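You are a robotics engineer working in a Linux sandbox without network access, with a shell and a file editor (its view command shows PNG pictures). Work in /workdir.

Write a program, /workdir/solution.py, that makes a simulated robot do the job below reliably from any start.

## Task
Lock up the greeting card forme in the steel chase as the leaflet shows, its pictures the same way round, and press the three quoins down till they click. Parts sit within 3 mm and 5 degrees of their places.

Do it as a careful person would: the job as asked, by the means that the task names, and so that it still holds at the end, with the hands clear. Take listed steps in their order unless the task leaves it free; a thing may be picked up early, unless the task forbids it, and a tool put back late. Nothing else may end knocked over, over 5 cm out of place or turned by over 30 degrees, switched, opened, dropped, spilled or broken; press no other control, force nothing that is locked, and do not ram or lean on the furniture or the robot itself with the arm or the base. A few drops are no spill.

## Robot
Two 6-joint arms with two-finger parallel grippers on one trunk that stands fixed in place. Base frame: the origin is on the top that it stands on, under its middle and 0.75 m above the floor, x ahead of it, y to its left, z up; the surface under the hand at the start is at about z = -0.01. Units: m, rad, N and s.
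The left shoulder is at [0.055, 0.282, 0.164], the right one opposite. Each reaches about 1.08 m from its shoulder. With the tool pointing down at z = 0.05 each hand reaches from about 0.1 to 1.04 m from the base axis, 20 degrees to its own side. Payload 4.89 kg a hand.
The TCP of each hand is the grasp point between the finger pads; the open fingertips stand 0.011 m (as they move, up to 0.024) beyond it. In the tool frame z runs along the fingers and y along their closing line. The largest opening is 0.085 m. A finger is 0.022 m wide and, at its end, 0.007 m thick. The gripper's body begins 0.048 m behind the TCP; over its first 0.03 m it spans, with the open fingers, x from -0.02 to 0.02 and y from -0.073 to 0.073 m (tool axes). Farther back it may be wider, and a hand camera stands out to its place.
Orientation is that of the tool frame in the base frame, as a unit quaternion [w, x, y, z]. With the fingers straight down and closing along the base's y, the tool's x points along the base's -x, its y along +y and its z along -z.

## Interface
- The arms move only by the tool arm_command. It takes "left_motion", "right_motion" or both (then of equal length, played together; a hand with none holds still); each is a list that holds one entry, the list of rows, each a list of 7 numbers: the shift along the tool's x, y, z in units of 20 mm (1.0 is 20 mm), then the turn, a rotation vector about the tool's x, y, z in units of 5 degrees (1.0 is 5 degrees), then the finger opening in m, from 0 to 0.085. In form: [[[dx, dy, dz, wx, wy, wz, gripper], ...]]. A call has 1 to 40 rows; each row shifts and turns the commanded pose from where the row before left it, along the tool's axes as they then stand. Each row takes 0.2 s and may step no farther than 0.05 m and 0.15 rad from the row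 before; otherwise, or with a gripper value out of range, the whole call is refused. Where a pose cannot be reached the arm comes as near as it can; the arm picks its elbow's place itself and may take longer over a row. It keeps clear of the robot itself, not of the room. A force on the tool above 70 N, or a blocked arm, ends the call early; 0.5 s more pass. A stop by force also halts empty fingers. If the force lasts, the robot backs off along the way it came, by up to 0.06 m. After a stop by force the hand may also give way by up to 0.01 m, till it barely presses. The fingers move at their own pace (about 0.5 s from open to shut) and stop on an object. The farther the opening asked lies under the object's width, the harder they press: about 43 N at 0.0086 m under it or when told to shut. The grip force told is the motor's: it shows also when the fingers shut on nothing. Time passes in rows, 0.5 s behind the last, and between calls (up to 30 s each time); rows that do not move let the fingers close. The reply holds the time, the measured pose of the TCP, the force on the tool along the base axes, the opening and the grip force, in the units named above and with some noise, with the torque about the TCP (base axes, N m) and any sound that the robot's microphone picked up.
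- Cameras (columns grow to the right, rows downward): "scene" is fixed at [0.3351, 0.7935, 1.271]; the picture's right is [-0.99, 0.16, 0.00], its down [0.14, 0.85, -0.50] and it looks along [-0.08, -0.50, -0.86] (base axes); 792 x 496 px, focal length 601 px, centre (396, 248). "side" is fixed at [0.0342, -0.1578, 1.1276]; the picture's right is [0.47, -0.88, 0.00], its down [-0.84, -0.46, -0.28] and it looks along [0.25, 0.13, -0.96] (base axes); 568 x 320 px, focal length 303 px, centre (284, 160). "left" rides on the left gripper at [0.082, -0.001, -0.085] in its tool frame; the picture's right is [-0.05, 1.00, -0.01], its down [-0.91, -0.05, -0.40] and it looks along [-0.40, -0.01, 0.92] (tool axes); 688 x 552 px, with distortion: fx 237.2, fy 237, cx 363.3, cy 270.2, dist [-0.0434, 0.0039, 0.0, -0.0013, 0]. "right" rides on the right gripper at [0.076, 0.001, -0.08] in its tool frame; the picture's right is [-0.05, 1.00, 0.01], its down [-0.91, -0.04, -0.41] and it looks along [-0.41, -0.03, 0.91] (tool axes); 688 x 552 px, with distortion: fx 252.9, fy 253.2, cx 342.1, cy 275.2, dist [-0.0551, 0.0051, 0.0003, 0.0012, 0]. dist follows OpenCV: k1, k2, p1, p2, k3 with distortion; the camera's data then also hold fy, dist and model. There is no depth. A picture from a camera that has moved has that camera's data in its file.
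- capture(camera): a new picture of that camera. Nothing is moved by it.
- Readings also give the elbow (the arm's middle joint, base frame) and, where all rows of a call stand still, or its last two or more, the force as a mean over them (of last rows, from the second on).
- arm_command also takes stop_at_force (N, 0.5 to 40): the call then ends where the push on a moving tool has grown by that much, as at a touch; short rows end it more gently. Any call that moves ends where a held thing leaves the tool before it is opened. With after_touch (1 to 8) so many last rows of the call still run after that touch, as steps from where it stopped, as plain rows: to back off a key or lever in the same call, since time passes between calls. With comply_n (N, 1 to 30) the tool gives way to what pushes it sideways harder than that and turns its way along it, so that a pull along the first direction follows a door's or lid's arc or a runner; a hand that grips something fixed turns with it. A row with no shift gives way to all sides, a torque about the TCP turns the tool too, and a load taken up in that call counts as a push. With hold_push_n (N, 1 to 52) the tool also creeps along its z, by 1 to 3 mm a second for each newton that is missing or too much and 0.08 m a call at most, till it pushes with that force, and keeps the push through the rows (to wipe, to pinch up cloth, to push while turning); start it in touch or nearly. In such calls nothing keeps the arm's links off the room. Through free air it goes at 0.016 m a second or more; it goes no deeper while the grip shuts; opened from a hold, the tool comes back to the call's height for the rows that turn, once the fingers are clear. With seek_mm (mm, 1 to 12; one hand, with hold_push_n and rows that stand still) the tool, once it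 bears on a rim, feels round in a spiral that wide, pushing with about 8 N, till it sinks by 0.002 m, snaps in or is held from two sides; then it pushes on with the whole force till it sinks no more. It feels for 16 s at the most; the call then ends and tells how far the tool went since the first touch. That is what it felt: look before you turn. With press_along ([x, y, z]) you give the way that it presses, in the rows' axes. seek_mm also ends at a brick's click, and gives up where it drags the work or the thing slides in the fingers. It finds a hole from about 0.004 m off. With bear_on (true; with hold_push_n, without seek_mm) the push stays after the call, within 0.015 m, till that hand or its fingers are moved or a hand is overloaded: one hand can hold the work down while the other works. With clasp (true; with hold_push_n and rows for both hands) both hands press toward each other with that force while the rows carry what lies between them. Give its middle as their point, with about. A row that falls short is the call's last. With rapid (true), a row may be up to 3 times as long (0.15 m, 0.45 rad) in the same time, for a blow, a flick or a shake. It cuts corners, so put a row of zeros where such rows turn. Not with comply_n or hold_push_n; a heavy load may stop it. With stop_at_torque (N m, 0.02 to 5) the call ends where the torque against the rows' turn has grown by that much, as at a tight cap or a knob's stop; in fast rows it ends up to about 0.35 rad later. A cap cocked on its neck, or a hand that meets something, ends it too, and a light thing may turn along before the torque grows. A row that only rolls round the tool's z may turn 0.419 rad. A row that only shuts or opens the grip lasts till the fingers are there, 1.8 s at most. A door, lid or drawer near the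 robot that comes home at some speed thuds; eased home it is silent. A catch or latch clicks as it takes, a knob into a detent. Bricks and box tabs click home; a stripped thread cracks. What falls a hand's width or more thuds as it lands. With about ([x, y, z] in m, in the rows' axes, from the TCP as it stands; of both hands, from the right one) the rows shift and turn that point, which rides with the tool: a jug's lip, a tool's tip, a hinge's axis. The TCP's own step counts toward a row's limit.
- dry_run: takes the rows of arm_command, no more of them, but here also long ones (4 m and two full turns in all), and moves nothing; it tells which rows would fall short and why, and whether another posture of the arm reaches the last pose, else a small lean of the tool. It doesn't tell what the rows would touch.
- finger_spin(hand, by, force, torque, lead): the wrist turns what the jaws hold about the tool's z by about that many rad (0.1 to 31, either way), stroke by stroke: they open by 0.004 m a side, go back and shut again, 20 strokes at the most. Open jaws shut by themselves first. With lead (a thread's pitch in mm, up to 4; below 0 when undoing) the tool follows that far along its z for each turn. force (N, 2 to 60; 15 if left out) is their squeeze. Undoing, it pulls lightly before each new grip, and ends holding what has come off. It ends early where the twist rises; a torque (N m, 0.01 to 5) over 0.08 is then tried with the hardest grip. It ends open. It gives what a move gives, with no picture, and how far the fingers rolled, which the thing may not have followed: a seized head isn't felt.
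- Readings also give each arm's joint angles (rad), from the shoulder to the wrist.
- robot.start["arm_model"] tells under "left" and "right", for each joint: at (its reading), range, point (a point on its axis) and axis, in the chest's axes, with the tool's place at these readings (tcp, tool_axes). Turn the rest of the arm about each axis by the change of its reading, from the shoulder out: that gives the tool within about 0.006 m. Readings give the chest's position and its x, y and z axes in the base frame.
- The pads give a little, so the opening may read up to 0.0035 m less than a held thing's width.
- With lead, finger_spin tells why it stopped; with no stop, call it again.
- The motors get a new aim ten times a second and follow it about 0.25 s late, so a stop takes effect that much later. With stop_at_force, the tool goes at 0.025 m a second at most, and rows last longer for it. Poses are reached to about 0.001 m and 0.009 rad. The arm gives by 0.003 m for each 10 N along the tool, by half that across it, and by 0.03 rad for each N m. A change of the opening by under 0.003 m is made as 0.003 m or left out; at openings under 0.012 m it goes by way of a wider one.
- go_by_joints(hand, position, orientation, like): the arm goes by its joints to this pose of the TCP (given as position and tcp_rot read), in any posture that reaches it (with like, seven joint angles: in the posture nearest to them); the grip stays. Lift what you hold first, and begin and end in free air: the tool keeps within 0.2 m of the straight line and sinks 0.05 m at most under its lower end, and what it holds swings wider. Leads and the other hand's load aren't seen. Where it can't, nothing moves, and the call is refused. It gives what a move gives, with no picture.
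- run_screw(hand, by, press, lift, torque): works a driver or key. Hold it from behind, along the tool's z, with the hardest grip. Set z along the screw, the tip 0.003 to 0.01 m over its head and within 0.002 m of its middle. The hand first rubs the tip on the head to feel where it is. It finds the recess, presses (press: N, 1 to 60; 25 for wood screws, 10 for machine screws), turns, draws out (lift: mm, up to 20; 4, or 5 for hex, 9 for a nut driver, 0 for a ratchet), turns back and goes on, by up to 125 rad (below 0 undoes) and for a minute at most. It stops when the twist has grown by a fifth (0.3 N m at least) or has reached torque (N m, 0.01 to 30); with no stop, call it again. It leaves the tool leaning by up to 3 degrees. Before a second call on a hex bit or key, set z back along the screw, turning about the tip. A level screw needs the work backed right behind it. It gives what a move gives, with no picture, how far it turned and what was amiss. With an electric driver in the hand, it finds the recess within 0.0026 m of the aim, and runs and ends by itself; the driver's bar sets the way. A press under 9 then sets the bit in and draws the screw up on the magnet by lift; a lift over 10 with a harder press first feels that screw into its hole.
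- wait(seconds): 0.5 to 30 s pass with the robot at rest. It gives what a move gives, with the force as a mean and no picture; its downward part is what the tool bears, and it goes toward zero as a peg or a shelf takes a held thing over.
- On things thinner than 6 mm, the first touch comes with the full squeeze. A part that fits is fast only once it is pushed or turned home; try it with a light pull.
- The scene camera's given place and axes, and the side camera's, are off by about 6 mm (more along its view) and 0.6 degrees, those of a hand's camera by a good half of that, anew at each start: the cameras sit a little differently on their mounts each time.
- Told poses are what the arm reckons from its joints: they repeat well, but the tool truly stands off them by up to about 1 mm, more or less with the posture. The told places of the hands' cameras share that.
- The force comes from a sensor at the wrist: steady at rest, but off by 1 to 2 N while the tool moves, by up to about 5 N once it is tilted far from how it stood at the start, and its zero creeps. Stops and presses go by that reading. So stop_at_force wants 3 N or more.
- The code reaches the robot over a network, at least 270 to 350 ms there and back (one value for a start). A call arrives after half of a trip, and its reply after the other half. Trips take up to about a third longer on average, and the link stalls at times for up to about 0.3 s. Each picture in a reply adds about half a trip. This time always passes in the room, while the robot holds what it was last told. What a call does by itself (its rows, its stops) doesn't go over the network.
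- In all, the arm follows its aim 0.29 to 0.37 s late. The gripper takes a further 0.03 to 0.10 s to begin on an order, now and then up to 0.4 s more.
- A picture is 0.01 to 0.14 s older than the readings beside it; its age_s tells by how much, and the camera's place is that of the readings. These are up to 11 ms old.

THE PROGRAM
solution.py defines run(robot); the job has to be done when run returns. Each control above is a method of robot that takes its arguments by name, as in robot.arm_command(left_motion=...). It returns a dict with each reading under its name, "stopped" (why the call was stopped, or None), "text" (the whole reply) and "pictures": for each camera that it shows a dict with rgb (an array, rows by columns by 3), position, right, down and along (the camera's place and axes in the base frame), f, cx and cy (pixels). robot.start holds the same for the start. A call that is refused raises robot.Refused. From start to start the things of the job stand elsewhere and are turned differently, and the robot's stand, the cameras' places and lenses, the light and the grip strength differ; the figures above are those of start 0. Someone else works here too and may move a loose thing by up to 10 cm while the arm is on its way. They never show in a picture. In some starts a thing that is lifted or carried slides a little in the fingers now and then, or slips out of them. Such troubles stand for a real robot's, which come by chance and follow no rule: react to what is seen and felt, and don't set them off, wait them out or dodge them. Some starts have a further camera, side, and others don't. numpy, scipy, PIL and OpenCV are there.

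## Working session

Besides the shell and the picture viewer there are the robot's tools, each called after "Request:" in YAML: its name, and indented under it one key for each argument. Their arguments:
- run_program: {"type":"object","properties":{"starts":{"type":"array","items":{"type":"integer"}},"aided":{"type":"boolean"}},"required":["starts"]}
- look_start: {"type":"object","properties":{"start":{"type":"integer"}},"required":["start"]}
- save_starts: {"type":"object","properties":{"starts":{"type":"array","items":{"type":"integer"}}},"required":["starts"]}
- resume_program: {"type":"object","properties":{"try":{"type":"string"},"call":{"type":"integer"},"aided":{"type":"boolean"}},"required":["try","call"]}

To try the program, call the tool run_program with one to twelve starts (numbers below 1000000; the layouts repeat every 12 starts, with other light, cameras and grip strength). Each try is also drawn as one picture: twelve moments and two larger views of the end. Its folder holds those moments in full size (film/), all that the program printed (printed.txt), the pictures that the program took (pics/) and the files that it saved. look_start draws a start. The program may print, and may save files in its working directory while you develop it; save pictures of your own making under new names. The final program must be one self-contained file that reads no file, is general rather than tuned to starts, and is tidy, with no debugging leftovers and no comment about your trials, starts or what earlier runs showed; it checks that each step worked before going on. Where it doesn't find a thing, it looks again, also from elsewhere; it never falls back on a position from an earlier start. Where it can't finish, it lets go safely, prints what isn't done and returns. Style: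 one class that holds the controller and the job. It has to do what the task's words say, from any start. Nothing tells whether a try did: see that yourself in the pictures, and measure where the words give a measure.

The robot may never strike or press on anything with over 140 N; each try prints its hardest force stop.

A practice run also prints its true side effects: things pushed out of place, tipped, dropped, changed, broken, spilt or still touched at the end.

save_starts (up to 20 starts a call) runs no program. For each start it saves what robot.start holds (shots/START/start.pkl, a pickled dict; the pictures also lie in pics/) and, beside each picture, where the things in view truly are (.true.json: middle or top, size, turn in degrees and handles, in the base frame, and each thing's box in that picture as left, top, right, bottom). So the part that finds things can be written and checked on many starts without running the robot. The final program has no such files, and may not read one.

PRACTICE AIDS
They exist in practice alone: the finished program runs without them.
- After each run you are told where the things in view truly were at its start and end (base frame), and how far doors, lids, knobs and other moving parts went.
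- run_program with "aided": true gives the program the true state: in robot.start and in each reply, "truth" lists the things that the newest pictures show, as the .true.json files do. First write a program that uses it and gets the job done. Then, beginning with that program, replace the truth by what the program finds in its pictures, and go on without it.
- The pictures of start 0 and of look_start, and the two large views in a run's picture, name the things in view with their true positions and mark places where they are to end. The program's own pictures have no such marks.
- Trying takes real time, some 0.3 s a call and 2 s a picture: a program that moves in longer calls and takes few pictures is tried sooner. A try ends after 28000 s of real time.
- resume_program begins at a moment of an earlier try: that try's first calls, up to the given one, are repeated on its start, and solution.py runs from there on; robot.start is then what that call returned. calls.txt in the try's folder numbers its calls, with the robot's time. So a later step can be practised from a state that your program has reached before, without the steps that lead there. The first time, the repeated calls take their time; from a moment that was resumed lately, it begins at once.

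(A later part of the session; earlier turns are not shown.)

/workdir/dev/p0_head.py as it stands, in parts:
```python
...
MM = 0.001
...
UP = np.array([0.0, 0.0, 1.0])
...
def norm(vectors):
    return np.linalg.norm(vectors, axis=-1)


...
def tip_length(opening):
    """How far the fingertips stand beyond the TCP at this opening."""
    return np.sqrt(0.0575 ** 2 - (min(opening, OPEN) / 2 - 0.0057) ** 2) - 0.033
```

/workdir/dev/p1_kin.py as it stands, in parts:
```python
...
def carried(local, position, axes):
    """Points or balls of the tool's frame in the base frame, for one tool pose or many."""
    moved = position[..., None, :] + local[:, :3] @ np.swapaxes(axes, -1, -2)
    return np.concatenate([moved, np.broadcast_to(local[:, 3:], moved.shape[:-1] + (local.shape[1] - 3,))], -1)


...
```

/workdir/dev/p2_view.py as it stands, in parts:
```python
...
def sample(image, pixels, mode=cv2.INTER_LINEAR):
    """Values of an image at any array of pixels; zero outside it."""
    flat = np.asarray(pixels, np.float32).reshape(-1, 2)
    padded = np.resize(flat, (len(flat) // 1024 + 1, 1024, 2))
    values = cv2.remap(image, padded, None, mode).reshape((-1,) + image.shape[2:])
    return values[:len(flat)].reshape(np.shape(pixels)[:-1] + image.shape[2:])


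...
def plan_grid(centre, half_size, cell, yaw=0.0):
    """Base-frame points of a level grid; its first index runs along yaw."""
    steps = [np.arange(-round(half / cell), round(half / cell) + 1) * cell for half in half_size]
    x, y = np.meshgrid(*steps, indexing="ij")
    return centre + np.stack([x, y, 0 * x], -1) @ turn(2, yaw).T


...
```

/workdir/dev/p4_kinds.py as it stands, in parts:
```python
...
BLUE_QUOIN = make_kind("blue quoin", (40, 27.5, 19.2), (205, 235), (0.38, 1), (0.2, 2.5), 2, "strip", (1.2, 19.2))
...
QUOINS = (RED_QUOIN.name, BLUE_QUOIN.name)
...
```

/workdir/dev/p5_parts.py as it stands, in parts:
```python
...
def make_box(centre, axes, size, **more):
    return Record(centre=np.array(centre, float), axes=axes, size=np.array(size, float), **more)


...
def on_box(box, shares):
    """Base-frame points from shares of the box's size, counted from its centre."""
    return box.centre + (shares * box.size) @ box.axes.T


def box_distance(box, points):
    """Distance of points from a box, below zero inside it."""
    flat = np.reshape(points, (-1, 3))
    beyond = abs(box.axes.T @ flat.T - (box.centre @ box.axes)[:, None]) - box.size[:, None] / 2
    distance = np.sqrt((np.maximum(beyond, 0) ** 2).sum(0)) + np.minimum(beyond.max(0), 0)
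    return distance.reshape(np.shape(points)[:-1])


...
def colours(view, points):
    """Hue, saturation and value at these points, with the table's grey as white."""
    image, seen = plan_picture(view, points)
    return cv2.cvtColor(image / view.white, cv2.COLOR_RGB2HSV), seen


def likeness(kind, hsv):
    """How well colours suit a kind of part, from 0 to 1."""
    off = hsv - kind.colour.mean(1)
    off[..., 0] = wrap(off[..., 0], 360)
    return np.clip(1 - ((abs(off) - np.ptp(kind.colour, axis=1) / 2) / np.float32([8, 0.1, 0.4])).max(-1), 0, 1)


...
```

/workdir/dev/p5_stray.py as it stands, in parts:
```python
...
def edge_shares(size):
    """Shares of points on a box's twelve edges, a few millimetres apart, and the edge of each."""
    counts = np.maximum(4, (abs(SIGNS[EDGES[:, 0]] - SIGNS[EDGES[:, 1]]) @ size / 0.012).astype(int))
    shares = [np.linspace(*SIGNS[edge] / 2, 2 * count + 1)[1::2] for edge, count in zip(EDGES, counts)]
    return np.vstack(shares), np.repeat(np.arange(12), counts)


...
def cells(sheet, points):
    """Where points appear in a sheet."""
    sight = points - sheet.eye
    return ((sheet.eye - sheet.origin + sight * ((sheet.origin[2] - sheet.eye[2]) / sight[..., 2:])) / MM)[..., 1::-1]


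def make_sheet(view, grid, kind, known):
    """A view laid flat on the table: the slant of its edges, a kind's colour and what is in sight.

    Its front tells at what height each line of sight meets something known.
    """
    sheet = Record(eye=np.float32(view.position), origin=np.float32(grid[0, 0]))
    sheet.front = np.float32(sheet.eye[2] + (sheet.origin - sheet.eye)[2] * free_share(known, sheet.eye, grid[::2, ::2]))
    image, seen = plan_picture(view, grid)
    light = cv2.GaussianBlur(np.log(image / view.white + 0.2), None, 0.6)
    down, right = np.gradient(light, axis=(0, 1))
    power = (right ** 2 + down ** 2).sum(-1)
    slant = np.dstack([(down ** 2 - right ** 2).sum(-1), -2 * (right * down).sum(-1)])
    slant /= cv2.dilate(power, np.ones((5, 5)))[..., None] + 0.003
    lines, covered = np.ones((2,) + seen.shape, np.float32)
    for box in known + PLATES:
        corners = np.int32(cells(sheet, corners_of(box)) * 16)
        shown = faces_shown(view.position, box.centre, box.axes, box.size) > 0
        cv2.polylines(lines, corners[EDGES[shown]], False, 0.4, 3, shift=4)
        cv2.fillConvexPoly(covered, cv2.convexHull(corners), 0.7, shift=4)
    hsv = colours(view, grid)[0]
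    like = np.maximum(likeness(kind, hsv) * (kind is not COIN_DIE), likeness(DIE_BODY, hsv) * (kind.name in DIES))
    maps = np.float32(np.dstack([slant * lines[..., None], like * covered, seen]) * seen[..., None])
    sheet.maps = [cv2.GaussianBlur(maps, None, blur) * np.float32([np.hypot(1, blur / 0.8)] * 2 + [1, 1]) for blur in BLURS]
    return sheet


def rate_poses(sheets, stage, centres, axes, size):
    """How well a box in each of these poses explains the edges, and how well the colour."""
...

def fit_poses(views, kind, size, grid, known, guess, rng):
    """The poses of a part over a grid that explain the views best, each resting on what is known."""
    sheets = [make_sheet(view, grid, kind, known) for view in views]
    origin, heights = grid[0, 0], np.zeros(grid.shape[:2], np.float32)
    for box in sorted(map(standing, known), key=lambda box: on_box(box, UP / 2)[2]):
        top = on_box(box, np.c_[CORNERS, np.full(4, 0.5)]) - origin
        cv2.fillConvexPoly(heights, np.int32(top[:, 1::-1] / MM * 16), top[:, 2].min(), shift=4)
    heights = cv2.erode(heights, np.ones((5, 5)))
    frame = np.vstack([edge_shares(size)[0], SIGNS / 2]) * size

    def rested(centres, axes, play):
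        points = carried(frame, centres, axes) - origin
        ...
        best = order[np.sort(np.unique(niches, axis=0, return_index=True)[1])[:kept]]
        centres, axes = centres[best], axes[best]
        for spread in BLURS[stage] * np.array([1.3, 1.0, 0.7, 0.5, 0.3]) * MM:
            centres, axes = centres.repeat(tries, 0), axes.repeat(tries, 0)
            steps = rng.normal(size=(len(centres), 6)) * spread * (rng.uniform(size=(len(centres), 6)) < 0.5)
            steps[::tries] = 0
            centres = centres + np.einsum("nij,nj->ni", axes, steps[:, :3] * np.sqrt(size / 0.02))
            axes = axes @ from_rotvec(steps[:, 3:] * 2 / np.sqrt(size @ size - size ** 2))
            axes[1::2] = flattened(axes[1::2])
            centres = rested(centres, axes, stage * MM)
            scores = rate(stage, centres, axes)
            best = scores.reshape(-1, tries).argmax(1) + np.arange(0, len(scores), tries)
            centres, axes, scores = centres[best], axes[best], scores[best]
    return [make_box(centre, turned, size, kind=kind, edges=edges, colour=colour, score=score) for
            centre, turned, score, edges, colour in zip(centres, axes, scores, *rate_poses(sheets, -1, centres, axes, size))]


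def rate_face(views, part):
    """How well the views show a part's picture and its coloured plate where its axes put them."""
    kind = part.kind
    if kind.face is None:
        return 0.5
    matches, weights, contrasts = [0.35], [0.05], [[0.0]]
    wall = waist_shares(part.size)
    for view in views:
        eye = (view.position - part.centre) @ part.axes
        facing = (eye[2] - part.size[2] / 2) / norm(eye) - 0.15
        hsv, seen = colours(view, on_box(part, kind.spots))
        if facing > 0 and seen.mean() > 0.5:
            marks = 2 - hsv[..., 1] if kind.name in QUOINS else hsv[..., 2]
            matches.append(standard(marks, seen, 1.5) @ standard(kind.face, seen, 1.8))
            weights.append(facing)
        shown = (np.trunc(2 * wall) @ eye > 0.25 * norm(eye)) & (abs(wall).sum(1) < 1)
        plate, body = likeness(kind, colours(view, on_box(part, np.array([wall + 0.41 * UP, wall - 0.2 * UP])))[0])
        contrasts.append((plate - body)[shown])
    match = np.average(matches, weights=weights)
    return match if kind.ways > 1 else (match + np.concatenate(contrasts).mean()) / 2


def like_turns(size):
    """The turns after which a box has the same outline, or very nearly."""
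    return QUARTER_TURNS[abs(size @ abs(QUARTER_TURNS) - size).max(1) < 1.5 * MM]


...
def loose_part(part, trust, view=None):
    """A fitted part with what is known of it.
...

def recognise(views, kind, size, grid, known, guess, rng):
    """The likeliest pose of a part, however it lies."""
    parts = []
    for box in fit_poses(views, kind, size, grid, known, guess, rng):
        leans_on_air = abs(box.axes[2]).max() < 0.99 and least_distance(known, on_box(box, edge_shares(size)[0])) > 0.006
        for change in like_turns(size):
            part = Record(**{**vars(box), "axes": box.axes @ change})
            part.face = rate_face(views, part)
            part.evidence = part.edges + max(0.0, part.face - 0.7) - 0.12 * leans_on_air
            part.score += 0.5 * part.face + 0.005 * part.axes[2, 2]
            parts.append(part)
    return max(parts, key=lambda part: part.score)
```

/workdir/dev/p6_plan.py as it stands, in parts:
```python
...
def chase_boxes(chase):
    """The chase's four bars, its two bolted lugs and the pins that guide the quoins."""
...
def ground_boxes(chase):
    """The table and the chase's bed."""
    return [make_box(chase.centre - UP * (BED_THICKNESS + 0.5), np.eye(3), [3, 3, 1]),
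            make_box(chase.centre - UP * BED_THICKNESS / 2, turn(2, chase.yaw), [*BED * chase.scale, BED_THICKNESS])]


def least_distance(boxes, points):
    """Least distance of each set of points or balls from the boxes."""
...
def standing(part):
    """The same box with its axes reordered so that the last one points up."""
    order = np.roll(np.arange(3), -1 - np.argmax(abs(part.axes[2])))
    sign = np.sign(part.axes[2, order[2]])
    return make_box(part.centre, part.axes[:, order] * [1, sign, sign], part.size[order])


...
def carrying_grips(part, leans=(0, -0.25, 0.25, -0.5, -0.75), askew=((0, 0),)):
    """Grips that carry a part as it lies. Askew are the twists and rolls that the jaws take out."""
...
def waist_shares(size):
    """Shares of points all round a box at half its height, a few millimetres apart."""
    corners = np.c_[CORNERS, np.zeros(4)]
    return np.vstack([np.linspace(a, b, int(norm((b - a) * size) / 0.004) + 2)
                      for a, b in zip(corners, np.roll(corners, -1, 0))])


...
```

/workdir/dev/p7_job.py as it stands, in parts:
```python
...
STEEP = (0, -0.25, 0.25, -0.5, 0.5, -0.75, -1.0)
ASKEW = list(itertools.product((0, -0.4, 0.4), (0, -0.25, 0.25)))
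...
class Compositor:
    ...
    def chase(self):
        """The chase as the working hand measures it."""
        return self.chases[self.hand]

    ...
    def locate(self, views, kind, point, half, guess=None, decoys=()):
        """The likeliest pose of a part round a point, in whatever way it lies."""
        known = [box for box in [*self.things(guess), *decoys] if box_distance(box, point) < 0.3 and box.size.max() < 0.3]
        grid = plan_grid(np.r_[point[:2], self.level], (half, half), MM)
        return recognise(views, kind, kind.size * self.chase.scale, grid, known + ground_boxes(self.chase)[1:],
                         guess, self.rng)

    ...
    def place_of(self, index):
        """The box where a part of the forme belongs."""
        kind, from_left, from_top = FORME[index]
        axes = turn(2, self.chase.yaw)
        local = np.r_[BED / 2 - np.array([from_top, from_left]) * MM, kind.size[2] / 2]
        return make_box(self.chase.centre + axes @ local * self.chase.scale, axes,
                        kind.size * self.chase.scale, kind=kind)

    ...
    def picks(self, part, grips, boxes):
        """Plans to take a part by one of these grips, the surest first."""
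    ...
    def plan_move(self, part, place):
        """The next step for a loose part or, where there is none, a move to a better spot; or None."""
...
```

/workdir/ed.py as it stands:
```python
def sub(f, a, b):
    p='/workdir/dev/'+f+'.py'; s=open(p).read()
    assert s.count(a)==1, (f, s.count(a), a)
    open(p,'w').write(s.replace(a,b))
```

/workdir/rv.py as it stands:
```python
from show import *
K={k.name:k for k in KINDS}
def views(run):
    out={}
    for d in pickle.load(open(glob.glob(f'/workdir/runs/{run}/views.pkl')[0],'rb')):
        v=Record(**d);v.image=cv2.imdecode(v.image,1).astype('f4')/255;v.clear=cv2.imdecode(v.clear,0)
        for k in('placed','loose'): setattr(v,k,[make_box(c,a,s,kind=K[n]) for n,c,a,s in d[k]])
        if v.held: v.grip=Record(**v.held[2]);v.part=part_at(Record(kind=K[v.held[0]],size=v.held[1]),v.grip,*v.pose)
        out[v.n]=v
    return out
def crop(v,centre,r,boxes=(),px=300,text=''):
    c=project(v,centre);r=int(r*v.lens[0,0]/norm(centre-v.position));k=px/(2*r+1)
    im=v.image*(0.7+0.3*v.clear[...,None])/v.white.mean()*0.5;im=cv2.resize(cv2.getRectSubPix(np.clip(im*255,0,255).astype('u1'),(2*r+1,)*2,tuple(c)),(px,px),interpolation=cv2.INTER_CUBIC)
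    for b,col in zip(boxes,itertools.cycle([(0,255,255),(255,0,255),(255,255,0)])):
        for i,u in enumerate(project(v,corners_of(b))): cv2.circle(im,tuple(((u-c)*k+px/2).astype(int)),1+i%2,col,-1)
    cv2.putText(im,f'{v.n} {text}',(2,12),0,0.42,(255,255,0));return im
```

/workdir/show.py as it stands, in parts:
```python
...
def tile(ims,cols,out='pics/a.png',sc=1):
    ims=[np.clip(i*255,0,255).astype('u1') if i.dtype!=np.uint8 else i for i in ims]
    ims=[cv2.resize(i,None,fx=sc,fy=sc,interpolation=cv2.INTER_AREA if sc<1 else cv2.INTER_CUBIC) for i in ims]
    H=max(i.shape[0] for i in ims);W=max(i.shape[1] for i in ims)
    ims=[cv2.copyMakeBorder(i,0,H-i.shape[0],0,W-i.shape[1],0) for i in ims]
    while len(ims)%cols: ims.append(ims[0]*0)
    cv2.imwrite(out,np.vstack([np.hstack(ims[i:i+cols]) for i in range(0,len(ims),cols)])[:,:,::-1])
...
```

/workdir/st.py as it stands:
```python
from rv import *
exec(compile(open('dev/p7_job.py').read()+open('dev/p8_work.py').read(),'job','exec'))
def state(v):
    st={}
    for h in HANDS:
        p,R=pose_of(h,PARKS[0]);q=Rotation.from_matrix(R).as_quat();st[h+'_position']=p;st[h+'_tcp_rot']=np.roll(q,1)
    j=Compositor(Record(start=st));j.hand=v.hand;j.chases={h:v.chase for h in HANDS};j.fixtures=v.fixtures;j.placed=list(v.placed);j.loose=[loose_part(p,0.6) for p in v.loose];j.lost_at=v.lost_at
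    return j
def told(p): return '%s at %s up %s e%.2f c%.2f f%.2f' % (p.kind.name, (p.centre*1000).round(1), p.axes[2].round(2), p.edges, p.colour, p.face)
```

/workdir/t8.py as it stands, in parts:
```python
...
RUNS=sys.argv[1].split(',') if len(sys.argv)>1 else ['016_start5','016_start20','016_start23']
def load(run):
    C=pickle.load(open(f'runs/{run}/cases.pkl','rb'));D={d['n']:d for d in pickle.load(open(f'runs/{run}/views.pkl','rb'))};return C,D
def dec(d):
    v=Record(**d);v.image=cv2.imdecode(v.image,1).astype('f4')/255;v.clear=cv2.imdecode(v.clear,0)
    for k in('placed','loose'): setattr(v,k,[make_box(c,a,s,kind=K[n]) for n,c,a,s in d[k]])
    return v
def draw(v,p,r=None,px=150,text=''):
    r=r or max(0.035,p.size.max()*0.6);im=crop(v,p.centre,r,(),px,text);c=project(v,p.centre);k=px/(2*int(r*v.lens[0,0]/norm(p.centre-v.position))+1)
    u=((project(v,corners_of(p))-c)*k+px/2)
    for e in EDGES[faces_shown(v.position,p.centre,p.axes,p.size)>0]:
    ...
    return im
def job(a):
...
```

View /workdir/pics/a.png

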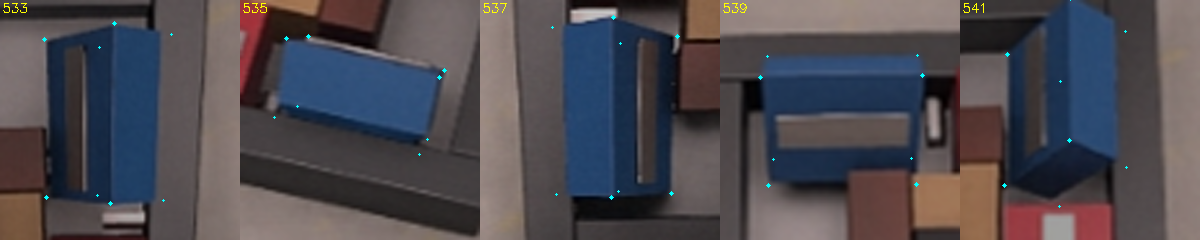

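```bash
cd /workdir && export OMP_NUM_THREADS=1; cat t8.py | cut -c1-240; python - <<'E'
from ed import sub
sub('p5_stray','''        return centres + UP * (np.clip(above, -0.2 * play, play) - above)[:, None]
''','''        return centres + UP * (np.clip(above, np.where(tilted(axes), -0.8, -0.2) * play, play) - above)[:, None]
''')
sub('p5_stray','''        return edges + 0.5 * colour - 0.06 * (abs(axes[:, 2]).max(1) < 0.99999)
''','''        return edges + 0.5 * colour - 0.06 * tilted(axes)
''')
sub('p5_stray','''def flattened(axes):''','''def tilted(axes, least=0.004):
    """Which of these orientations lean by more than an angle."""
    return abs(axes[..., 2, :]).max(-1) < np.cos(least)


def flattened(axes):''')
sub('p5_stray','abs(box.axes[2]).max() < 0.99 and','tilted(box.axes, 0.14) and')
sub('p5_stray','(80, 20, 15), (30, 30, 25), (12, 40, 40))','(100, 16, 15), (50, 20, 25), (30, 24, 40))')
sub('p5_stray','abs(axes[:, 2]) @ size / 0.003]','abs(axes[:, 2]) / 0.2]')
E
cat > t15.py <<'E'
from st import *
import time
V=views('020_start27');j=state(V[531]);kind=BLUE_QUOIN;size=kind.size*j.chase.scale;c=np.array([0.219,-0.208,0.013])
N=list(V)
for n,k,half,g in ((531,3,0.16,0),(541,5,0.09,1),(541,5,0.09,1),(548,3,0.16,0),(558,5,0.09,1),(568,5,0.09,1)):
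    vs=[V[m] for m in N if m<=n][-k:];j=state(vs[-1]);j.loose=[];j.rng=np.random.default_rng();t=time.time()
    print(n,told(j.locate(vs,kind,c,half,make_box(c,np.eye(3),size) if g else None)),round(time.time()-t))
E
python t15.py
```

```text
from rv import *
import time
RUNS=sys.argv[1].split(',') if len(sys.argv)>1 else ['016_start5','016_start20','016_start23']
def load(run):
    C=pickle.load(open(f'runs/{run}/cases.pkl','rb'));D={d['n']:d for d in pickle.load(open(f'runs/{run}/views.pkl','rb'))};return C,D
def dec(d):
    v=Record(**d);v.image=cv2.imdecode(v.image,1).astype('f4')/255;v.clear=cv2.imdecode(v.clear,0)
    for k in('placed','loose'): setattr(v,k,[make_box(c,a,s,kind=K[n]) for n,c,a,s in d[k]])
    return v
def draw(v,p,r=None,px=150,text=''):
    r=r or max(0.035,p.size.max()*0.6);im=crop(v,p.centre,r,(),px,text);c=project(v,p.centre);k=px/(2*int(r*v.lens[0,0]/norm(p.centre-v.position))+1)
    u=((project(v,corners_of(p))-c)*k+px/2)
    for e in EDGES[faces_shown(v.position,p.centre,p.axes,p.size)>0]:
        for t in (0,1): cv2.circle(im,tuple(u[e[t]].astype(int)),1,(255,0,255),-1)
    return im
def job(a):
    run,i=a;C,D=DATA[run];c=C[i];V=[dec(D[n]) for n in c['views']];v=V[0];k=K[c['kind']]
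    known=[b for b in v.loose+v.placed+chase_boxes(v.chase)+ground_boxes(v.chase)[1:] if box_distance(b,c['near'])<0.25]
    rng=np.random.default_rng(i);t=time.time()
    g=plan_grid(c['near'],(0.15,0.15),MM);p=recognise(V[:3],k,c['size'],g,known,None,rng);t1=time.time()-t
    G=make_box(c['centre'],c['axes'],c['size']) if c['tag']=='set' else p
    q=recognise(V[3:],k,c['size'],plan_grid(np.r_[G.centre[:2],c['near'][2]],(0.05+p.size.max(),)*2,MM),known,G,rng)
    f=recognise(V[:3],k,c['size'],g,known+[q],None,rng)
    tc=np.array(c['truth']['centre']);F=lambda p:f'{p.edges*100:.0f} {p.colour*100:.0f} {p.face*100:.0f}'
    o=f"{run[9:]}.{i} {k.name[:8]} | {F(p)} d{norm(p.centre-q.centre)*1000:.0f} | {F(q)} d{norm(q.centre-tc)*1000:.0f} z{q.axes[:,2]@c['axes'][:,2] if c['tag']=='set' else q.axes[2,2]:.0f} t{np.degrees(np.arccos(min(1,standing(q).axes[2,2])
    return o,[draw(V[j],q,text=f'{i}') for j in (3,4)],q
if __name__=='__main__':
    DATA={r:load(r) for r in RUNS}
    from multiprocessing import Pool
    R=Pool(2).map(job,[(r,i) for r in RUNS for i in range(len(DATA[r][0]))],1)
    print('\n'.join(r[0] for r in R));tile(sum((r[1] for r in R[-12:]),[]),8)
531 blue quoin at [ 219.9 -208.1   11.8] up [ 0.01 -0.98  0.2 ] e0.34 c0.56 f0.46 2
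541 blue quoin at [ 218.1 -207.9   11.3] up [-0. -1. -0.] e0.21 c0.60 f0.53 1
541 blue quoin at [ 218.1 -207.8   11.4] up [-0.  1. -0.] e0.20 c0.59 f0.54 1
548 blue quoin at [ 222.  -207.9   11. ] up [-0.  0. -1.] e0.35 c0.60 f0.35 2
558 blue quoin at [ 217.6 -207.7   11.3] up [ 0. -1. -0.] e0.19 c0.56 f0.54 1
568 blue quoin at [ 217.6 -207.7   11.2] up [ 0. -1. -0.] e0.19 c0.57 f0.56 1
```

```bash
cd /workdir && export OMP_NUM_THREADS=1; python - <<'E'
from ed import sub
s=open('dev/p5_stray.py').read()
a=s.index('def rate_face(');b=s.index('def like_turns(')
s=s[:a]+'''def rate_plate(views, part):
    """How much more the views show a die's colour on the upper rim of its walls than below it."""
    contrasts, wall = [[0.0]], waist_shares(part.size)
    for view in views:
        eye = (view.position - part.centre) @ part.axes
        shown = (np.trunc(2 * wall) @ eye > 0.25 * norm(eye)) & (abs(wall).sum(1) < 1)
        plate, body = likeness(part.kind, colours(view, on_box(part, np.array([wall + 0.41 * UP, wall - 0.2 * UP])))[0])
        contrasts.append((plate - body)[shown])
    return np.concatenate(contrasts).mean()


'''+s[b:]
a=s.index('def recognise(')
s=s[:a]+'''def recognise(views, kind, size, grid, known, guess, rng):
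    """The likeliest pose of a part, however it lies, with the evidence for it."""
    sheets = [make_sheet(view, grid, kind, known) for view in views]
    parts = []
    for box in fit_poses(sheets, kind, size, grid, known, guess, rng):
        leans_on_air = tilted(box.axes, 0.14) and least_distance(known, on_box(box, edge_shares(size)[0])) > 0.006
        turned = box.axes @ like_turns(size)
        for axes, face in zip(turned, rate_faces(sheets, kind, box.centre[None], turned, size, 2)):
            part = Record(**{**vars(box), "axes": axes})
            part.face = face if kind.ways > 1 else (face + rate_plate(views, part)) / 2
            part.evidence = part.edges + max(0.0, face - 0.7) - 0.12 * leans_on_air
            part.score = part.edges + (part.colour + part.face) / 2 - 0.06 * tilted(axes) + 0.005 * axes[2, 2]
            parts.append(part)
    return max(parts, key=lambda part: part.score)


'''
open('dev/p5_stray.py','w').write(s)
sub('p5_stray','''def tilted(axes''','''def rate_faces(sheets, kind, centres, axes, size, step):
    """How well the sheets show a kind's picture on the top of a box in each of these poses."""
    if kind.face is None:
        return np.full(len(axes), 0.5)
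    spots = kind.spots[1::step, 1::step].reshape(-1, 3) * size
    broad = np.exp(-0.5 * (norm(spots - spots[:, None]) / 0.007) ** 2)
    sharpen = np.float32(np.eye(len(spots)) - broad / broad.sum(0))
    wanted = cv2.GaussianBlur(kind.face, None, 1.8)[1::step, 1::step].ravel() @ sharpen
    points = np.float32(carried(spots, centres, axes))
    matches, weights = 0.35 * 0.05, 0.05
    for sheet in sheets:
        marks, seen = np.moveaxis(sample(sheet.marks, cells(sheet, points)), -1, 0).copy()
        eye = sheet.eye - centres
        facing = (((eye * axes[..., 2]).sum(1) - size[2] / 2) / norm(eye) - 0.15).clip(0) * (seen.mean(1) > 0.9)
        detail = marks @ sharpen
        matches += facing * (detail @ wanted) / (norm(wanted) * np.hypot(norm(detail), 0.015 * norm(marks) + 1e-9))
        weights += facing
    return matches / weights


def tilted(axes''')
sub('p5_stray','''    return sheet

''','''    marks = 2 - hsv[..., 1] if kind.name in QUOINS else hsv[..., 2]
    sheet.marks = np.dstack([cv2.GaussianBlur(marks, None, 1.5), np.float32(seen)])
    return sheet

''')
sub('p5_stray','''def fit_poses(views, kind, size, grid, known, guess, rng):
    """The poses of a part over a grid that explain the views best, each resting on what is known."""
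    sheets = [make_sheet(view, grid, kind, known) for view in views]
''','''def fit_poses(sheets, kind, size, grid, known, guess, rng):
    """The poses of a part over a grid that explain the sheets best, each resting on what is known."""
''')
sub('p5_stray','''        return edges + 0.5 * colour - 0.06 * tilted(axes)
''','''        face = rate_faces(sheets, kind, centres, axes, size, 3).clip(0.35) if stage else 0
        return edges + (colour + face) / 2 - 0.06 * tilted(axes)
''')
sub('p5_stray','''            axes[1::2] = flattened(axes[1::2])
''','''            axes[1::2] = flattened(axes[1::2])
            axes[2::tries] = axes[::tries] @ rng.choice(like_turns(size), len(axes) // tries)
''')
sub('p5_stray','''    return [make_box(centre, turned, size, kind=kind, edges=edges, colour=colour, score=score) for
            centre, turned, score, edges, colour in zip(centres, axes, scores, *rate_poses(sheets, -1, centres, axes, size))]
''','''    centres, axes = (poses[np.argsort(-scores)[:12]] for poses in (centres, axes))
    return [make_box(centre, turned, size, kind=kind, edges=edges, colour=colour)
            for centre, turned, edges, colour in zip(centres, axes, *rate_poses(sheets, -1, centres, axes, size))]
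''')
E
python t15.py; timeout 550 python t8.py | awk '{printf "%-78s%s", $0, (NR%2?"":"\n")}'
```

```text
531 blue quoin at [ 220.8 -207.4   16.1] up [-0.09 -0.81  0.57] e0.24 c0.59 f0.89 2
541 blue quoin at [ 221.1 -207.4   14.7] up [-0.09 -0.8   0.59] e0.25 c0.59 f0.93 2
541 blue quoin at [ 221.  -207.4   13.8] up [0.07 0.79 0.61] e0.25 c0.61 f0.92 2
548 blue quoin at [ 222.  -207.9   11.2] up [ 0. -0. -1.] e0.35 c0.59 f0.35 2
558 blue quoin at [ 217.7 -207.3   13.9] up [0. 1. 0.] e0.18 c0.55 f0.66 2
568 blue quoin at [ 220.1 -207.6   13.3] up [ 0.   -0.83  0.56] e0.25 c0.56 f0.92 2
5.0 green sp | 57 91 50 d1 | 58 91 50 d1 z1 t0 | 23 57 50 2s                  5.1 green sp | 55 91 50 d0 | 52 91 50 d1 z-1 t0 | 21 55 50 1s                 
5.2 big die | 50 89 88 d0 | 47 89 91 d1 z1 t0 | 10 86 30 3s                   5.3 big die | 43 91 89 d1 | 45 89 92 d1 z1 t0 | 9 86 55 3s                    
5.4 long die | 41 90 74 d0 | 39 90 83 d2 z1 t0 | 48 83 27 3s                  5.5 long die | 59 91 67 d1 | 61 89 84 d1 z1 t0 | 54 90 17 3s                  
5.6 red quoi | 45 88 35 d0 | 34 67 85 d1 z1 t0 | 17 55 35 2s                  5.7 long sti | 33 60 50 d110 | 27 72 50 d110 z-0 t0 | 32 59 50 3s             
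5.8 coin die | 44 91 35 d1 | 47 91 35 d1 z-0 t0 | 41 76 38 2s                 5.9 coin die | 35 91 35 d1 | 44 91 35 d1 z-0 t0 | 34 75 35 2s                 
5.10 black qu | 58 84 50 d0 | 54 73 50 d1 z-1 t0 | 57 68 50 2s                5.11 black qu | 52 70 50 d1 | 53 78 50 d1 z1 t0 | 54 7 50 1s                  
5.12 blue quo | 46 89 35 d1 | 45 88 84 d1 z1 t0 | 57 0 35 2s                  5.13 blue quo | 54 90 35 d0 | 51 91 35 d2 z1 t0 | 21 58 35 2s                 
5.14 lantern  | 63 91 66 d1 | 53 91 67 d1 z1 t0 | 24 79 61 2s                 5.15 lantern  | 52 91 66 d0 | 47 91 78 d1 z1 t0 | 44 78 30 2s                 
20.0 red quoi | 61 91 35 d0 | 36 85 33 d2 z1 t0 | 18 57 35 2s                 20.1 red quoi | 61 91 35 d0 | 56 91 35 d2 z1 t0 | 36 78 35 2s                 
20.2 big die | 49 90 72 d0 | 49 90 89 d1 z1 t0 | 42 70 17 3s                  20.3 big die | 50 91 32 d0 | 52 91 61 d1 z1 t0 | 35 85 17 3s                  
20.4 side sti | 49 82 50 d0 | 49 87 50 d1 z-1 t0 | 20 7 50 2s                 20.5 side sti | 47 82 50 d1 | 50 79 50 d1 z-0 t0 | 20 58 50 2s                
20.6 lantern  | 48 91 66 d1 | 45 91 75 d1 z1 t0 | 46 80 17 2s                 20.7 lantern  | 48 91 63 d0 | 47 91 58 d1 z1 t0 | 37 88 43 2s                 
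20.8 long sti | 59 88 50 d0 | 59 88 50 d109 z0 t0 | 24 56 50 2s               20.9 long die | 44 90 82 d60 | 36 90 66 d61 z1 t0 | 25 83 46 3s               
20.10 black qu | 58 86 50 d1 | 56 88 50 d1 z1 t0 | 60 0 50 1s                 20.11 black qu | 56 86 50 d1 | 61 87 50 d0 z-1 t0 | 36 41 50 1s               
20.12 green sp | 52 91 50 d1 | 54 91 50 d1 z1 t0 | 20 59 50 1s                20.13 green sp | 51 90 50 d0 | 54 91 50 d1 z-1 t0 | 19 54 50 2s               
23.0 green sp | 50 64 50 d0 | 49 61 50 d1 z0 t0 | 12 54 50 2s                 23.1 black qu | 56 64 50 d0 | 58 62 50 d0 z-0 t0 | 22 56 50 2s                
23.2 side sti | 40 73 50 d0 | 34 72 50 d1 z1 t0 | 18 57 50 3s                 23.3 red quoi | 57 91 35 d0 | 54 90 35 d90 z-1 t0 | 22 58 35 2s               
23.4 red quoi | 47 88 35 d0 | 44 89 35 d88 z-0 t0 | 19 56 35 3s               23.5 blue quo | 37 86 35 d1 | 38 87 79 d59 z-0 t0 | 15 56 35 2s               
23.6 black qu | 43 86 50 d0 | 47 88 50 d90 z1 t0 | 16 61 50 1s                23.7 long die | 60 91 59 d1 | 49 91 61 d90 z-1 t0 | 23 57 59 3s               
23.8 long sti | 59 91 50 d0 | 58 91 50 d122 z1 t0 | 23 61 50 3s               23.9 green sp | 57 91 50 d1 | 57 91 50 d93 z-0 t0 | 23 57 50 2s               
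23.10 big die | 15 89 39 d1 | 18 89 51 d79 z1 t0 | 10 87 23 3s                
```

```bash
cd /workdir && export OMP_NUM_THREADS=1; cat > t17.py <<'E'
import t8
from t8 import *
t8.DATA={r:load(r) for r in RUNS};ims=[]
for r,i in (('016_start5',7),('016_start23',10),('016_start20',0)):
    o,_,q=job((r,i));C,D=t8.DATA[r];print(o,q.axes[2].round(2),C[i]['tag'])
    ims+=[draw(dec(D[n]),q,px=170) for n in C[i]['views'][1:8]]
tile(ims,7)
E
python t17.py
```

```text
5.7 long sti | 33 60 50 d110 | 27 72 50 d110 z-0 t0 | 32 59 50 3s [-0. -0.  1.] set
23.10 big die | 15 89 39 d1 | 18 89 51 d79 z1 t0 | 10 87 23 3s [-0. -0.  1.] drop
20.0 red quoi | 61 91 35 d0 | 36 85 33 d2 z1 t0 | 18 57 35 2s [-1. -0.  0.] set
```

View /workdir/pics/a.png

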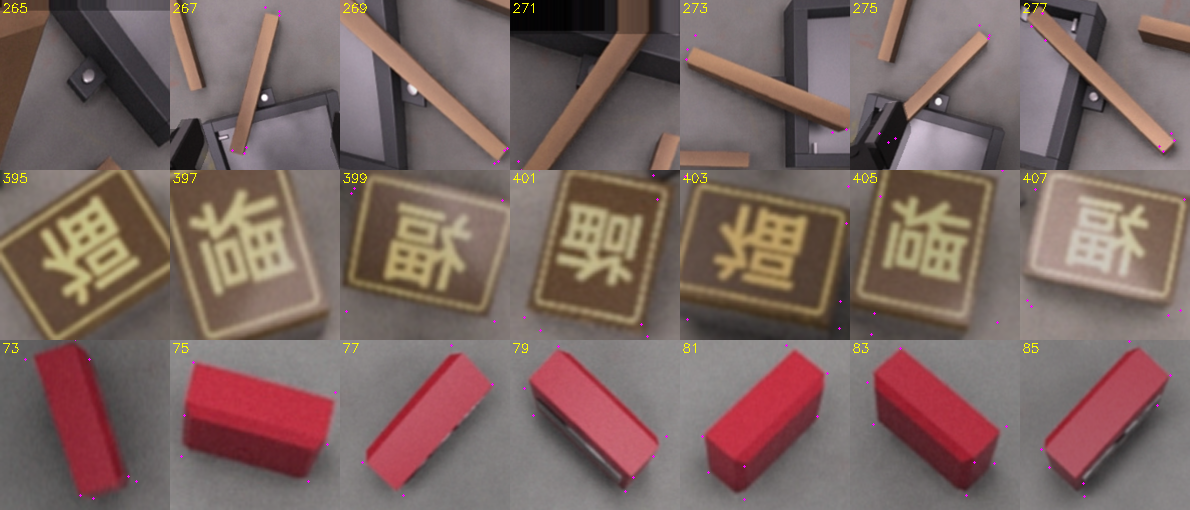

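```bash
cd /workdir && export OMP_NUM_THREADS=1; python - <<'E'
from ed import sub
sub('p5_stray','''        points = carried(frame, centres, axes) - origin
        above = (points[..., 2] - sample(heights, points[..., 1::-1] / MM, cv2.INTER_NEAREST)).min(1)
''','''        above = headroom(centres, axes).min(1)
''')
sub('p5_stray','''    def rested(centres''','''    def headroom(centres, axes):
        points = carried(frame, centres, axes) - origin
        return points[..., 2] - sample(heights, points[..., 1::-1] / MM, cv2.INTER_NEAREST)

    def overhang(centres, axes):
        """By how much one side of a part hangs free above what would bear it."""
        above, sides = headroom(centres, axes), axes[:, :2] @ frame.T
        return np.where(np.hstack([sides, -sides]) > 0, above[:, None], 1).min(2).max(1) - above.min(1)

    def rested(centres''')
sub('p5_stray','''        return edges + (colour + face) / 2 - 0.06 * tilted(axes)
''','''        return edges + (colour + face) / 2 - oddness(centres, axes)
''')
sub('p5_stray','''    def overhang(centres, axes):
        """By how much one side of a part hangs free above what would bear it."""
''','''    def oddness(centres, axes):
        """What speaks against a pose: a tilt, and one side hanging free above what would bear it."""
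''')
sub('p5_stray','''        return np.where(np.hstack([sides, -sides]) > 0, above[:, None], 1).min(2).max(1) - above.min(1)
''','''        overhang = np.where(np.hstack([sides, -sides]) > 0, above[:, None], 1).min(2).max(1) - above.min(1)
        return 0.06 * tilted(axes) + 15 * (overhang - 0.003).clip(0, 0.012)
''')
sub('p5_stray','''    return [make_box(centre, turned, size, kind=kind, edges=edges, colour=colour)
            for centre, turned, edges, colour in zip(centres, axes, *rate_poses(sheets, -1, centres, axes, size))]
''','''    ratings = zip(*rate_poses(sheets, -1, centres, axes, size), oddness(centres, axes))
    return [make_box(centre, turned, size, kind=kind, edges=edges, colour=colour, oddness=odd)
            for centre, turned, (edges, colour, odd) in zip(centres, axes, ratings)]
''')
sub('p5_stray','/ 2 - 0.06 * tilted(axes) + 0.005','/ 2 - part.oddness + 0.005')
E
cat > t17.py <<'E'
import t8
from t8 import *
C,D=load('016_start5');c=C[7];V=[dec(D[n]) for n in c['views']];v=V[0];k=K[c['kind']]
known=[b for b in v.loose+v.placed+chase_boxes(v.chase)+ground_boxes(v.chase)[1:] if box_distance(b,c['near'])<0.3]
told=lambda p:'%s up %s e%.2f c%.2f o%.2f' % ((p.centre*1000).round(1), p.axes[2].round(2), p.edges, p.colour, p.oddness)
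for i in range(3):
    rng=np.random.default_rng(i);p=recognise(V[:3],k,c['size'],plan_grid(c['near'],(0.16,0.16),MM),known,None,rng)
    q=recognise(V[3:],k,c['size'],plan_grid(np.r_[p.centre[:2],c['near'][2]],(0.05+p.size.max(),)*2,MM),known,p,rng);print(told(p),'|',told(q))
print(c['near'])
tile([draw(v,q,px=240) for v in V[3:]],5)
E
python t17.py; python t15.py
```

```text
[331.4 170.9  72.4] up [-0. -1. -0.] e0.33 c0.60 o0.00 | [337.7 115.1  10.8] up [0.05 0.08 1.  ] e0.23 c0.55 o0.06
[331.4 170.8  72.5] up [0. 1. 0.] e0.33 c0.60 o0.00 | [352.4 133.1   6.7] up [-0. -0.  1.] e0.17 c0.44 o0.00
[331.4 170.8  72.6] up [-0. -1.  0.] e0.33 c0.60 o0.00 | [352.1 132.9   7.3] up [-0. -0.  1.] e0.17 c0.45 o0.00
[ 0.35989859  0.17729813 -0.00465398]
531 blue quoin at [ 221.5 -208.2   14.3] up [0.07 0.72 0.69] e0.15 c0.59 f0.87 2
541 blue quoin at [ 221.3 -208.    12.8] up [ 0.01 -0.78  0.63] e0.29 c0.61 f0.94 2
541 blue quoin at [ 221.8 -208.2   13.5] up [ 0.05 -0.78  0.62] e0.26 c0.60 f0.91 2
548 blue quoin at [ 220.9 -207.6   13.7] up [0.02 0.83 0.56] e0.28 c0.56 f0.90 2
558 blue quoin at [ 221.6 -207.6   12.8] up [-0.01 -0.74  0.68] e0.26 c0.60 f0.93 2
568 blue quoin at [ 221.2 -207.6   12.7] up [-0.03 -0.78  0.62] e0.27 c0.59 f0.93 2
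```

View /workdir/pics/a.png

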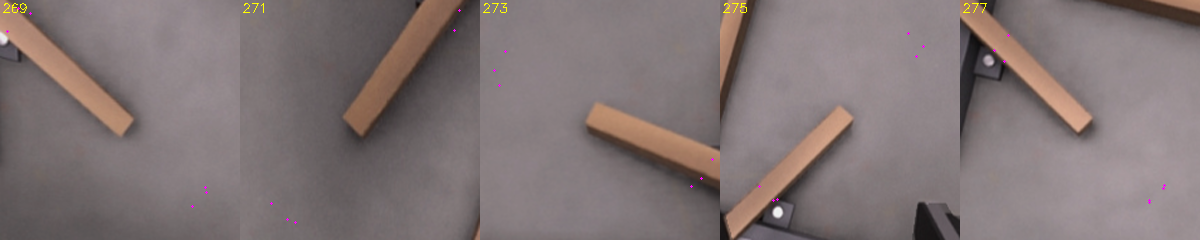

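```bash
cd /workdir && export OMP_NUM_THREADS=1; sed -i "s/p=recognise(V\[:3\],k,c\['size'\],plan_grid(c\['near'\],/p=recognise([V[2],V[3],V[6]],k,c['size'],plan_grid(c['near']-[0.03,0.07,0],/" t17.py; python t17.py
```

```text
[308.5  76.3  16.4] up [0.12 0.14 0.98] e0.46 c0.79 o0.06 | [310.5  76.   15.4] up [ 0.1  -0.17  0.98] e0.42 c0.78 o0.06
[309.2  76.7  17.9] up [0.09 0.16 0.98] e0.46 c0.80 o0.06 | [310.4  75.8  15.3] up [ 0.13 -0.17  0.98] e0.43 c0.78 o0.06
[308.8  76.7  17. ] up [0.12 0.17 0.98] e0.47 c0.79 o0.06 | [310.6  76.1  15.9] up [-0.14  0.17  0.98] e0.42 c0.78 o0.06
[ 0.35989859  0.17729813 -0.00465398]
```

View /workdir/pics/a.png

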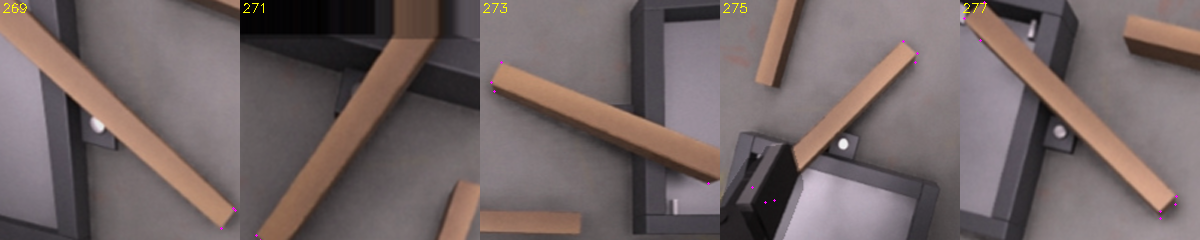

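```bash
cd /workdir && export OMP_NUM_THREADS=1; python - <<'E'
from ed import sub
sub('p6_plan','''def carrying_grips(part, leans=(0, -0.25, 0.25, -0.5, -0.75), askew=((0, 0),)):
    """Grips that carry a part as it lies. Askew are the twists and rolls that the jaws take out."""
    grips, size = [], standing(part).size
    for quarter, lean, offset, tips, (twist, roll) in itertools.product(
            range(4), leans, np.arange(-66, 67, 6) * MM, (6.5 * MM, 8.5 * MM, 10.5 * MM), askew):
''','''def carrying_grips(part, leans=(0, -0.25, 0.25, -0.5, -0.75), heights_mm=(6.5, 8.5, 10.5), askew=((0, 0),)):
    """Grips that carry a part as it lies. Askew are the twists and rolls that the jaws take out."""
    grips, size = [], standing(part).size
    for quarter, lean, offset, tips, (twist, roll) in itertools.product(
            range(4), leans, np.arange(-66, 67, 6) * MM, np.array(heights_mm) * MM, askew):
''')
sub('p7_job','''STEEP = (0, -0.25, 0.25, -0.5, 0.5, -0.75, -1.0)
''','''STEEP = (0, -0.25, 0.25, -0.5, 0.5, -0.75, 0.75, -1.0)
SHALLOW = (6.5, 10.5, 13, 16.5, 20)
''')
sub('p7_job','''        for grips in (carrying_grips(part), carrying_grips(part, STEEP, ASKEW)):
            for plan in itertools.islice(self.picks(part, grips, boxes), 6):
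''','''        for choice in ((), (STEEP, SHALLOW), (STEEP, SHALLOW, ASKEW)):
            for plan in itertools.islice(self.picks(part, carrying_grips(part, *choice), boxes), 6):
''')
E
cat > t18.py <<'E'
from st import *
import time
V=views('020_start27');j=state(V[541]);kind=BLUE_QUOIN;size=kind.size*j.chase.scale;c=np.array([0.219,-0.208,0.013]);j.loose=[]
p=loose_part(j.locate([V[n] for n in (533,535,537,539,541)],kind,c,0.09,make_box(c,np.eye(3),size)),1);print(told(p));j.loose=[p];t=time.time()
P=j.plan_move(p,j.place_of(15));print(time.time()-t)
if P: print(P.hand,P.cost,P.opening,P.grip.width,(P.position+P.axes[:,2]*tip_length(P.grip.width)).round(4),P.axes.round(2),P.landing.centre,P.landing.axes[2])
E
python t18.py
```

```text
blue quoin at [ 221.  -207.6   14. ] up [0.07 0.81 0.59] e0.27 c0.60 f0.94
0.48249220848083496
left 4.65 0.058399999999999994 0.03838614231359042 [ 0.2194 -0.2077  0.0161] [[-0.99  0.02  0.13]
 [ 0.03  1.    0.07]
 [-0.13  0.07 -0.99]] [ 0.32967056 -0.33558123  0.00714126] [ 5.46673567e-17  1.00000000e+00 -7.05435507e-16]
```

```bash
cd /workdir && ls && ls dev && wc -l dev/p*.py && cat build.py
```

```text
a1.py
an1.py
an2.py
avg.py
build.py
cartons.pkl
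ch1.py
ch2.py
ch3.py
ch4.py
chases.pkl
col.py
det.pkl
dev
ds.py
ed.py
faces.pkl
geo.py
leaflets.pkl
lf.py
lg.sh
mkart.py
mkresume.py
mont.py
off.py
old
pics
runs
rv.py
shots
show.py
solution.py
st.py
start0
t1.py
t10.py
t11.py
t12.py
t13.py
t14.py
t15.py
t16.py
t17.py
t18.py
t2.py
t3.py
t4.py
t5.py
t6.py
t7.py
t8.py
t9.py
tab.py
v1.py
v2.py
v3.py
wedged.pkl
base.py
collect.py
collect_full.py
debug.py
dry.py
finger.py
known.py
p0_head.py
p1_kin.py
p2_view.py
p3_chase.py
p4_art.py
p4_kinds.py
p5_parts.py
p5_stray.py
p6_plan.py
p7_job.py
p8_work.py
peek.py
quad.py
quoin.py
resume.py
slips.py
tip.py
traces.py
   61 dev/p0_head.py
  176 dev/p1_kin.py
  113 dev/p2_view.py
   86 dev/p3_chase.py
   68 dev/p4_art.py
   42 dev/p4_kinds.py
  255 dev/p5_parts.py
  232 dev/p5_stray.py
  122 dev/p6_plan.py
  468 dev/p7_job.py
  325 dev/p8_work.py
    4 dev/peek.py
 1952 total
import glob,sys
s=''.join(open(f).read() for f in sorted(glob.glob('/workdir/dev/p[0-9]*.py')))
if len(sys.argv)>1:
    s=s[:s.index('def run(robot):')]+open('/workdir/dev/debug.py').read().replace('TRACES',''.join(open(f'/workdir/dev/{n}.py').read() for n in sys.argv[1:]))
compile(s,'solution.py','exec');open('/workdir/solution.py','w').write(s);print(len(s.split('\n')),'lines')
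```

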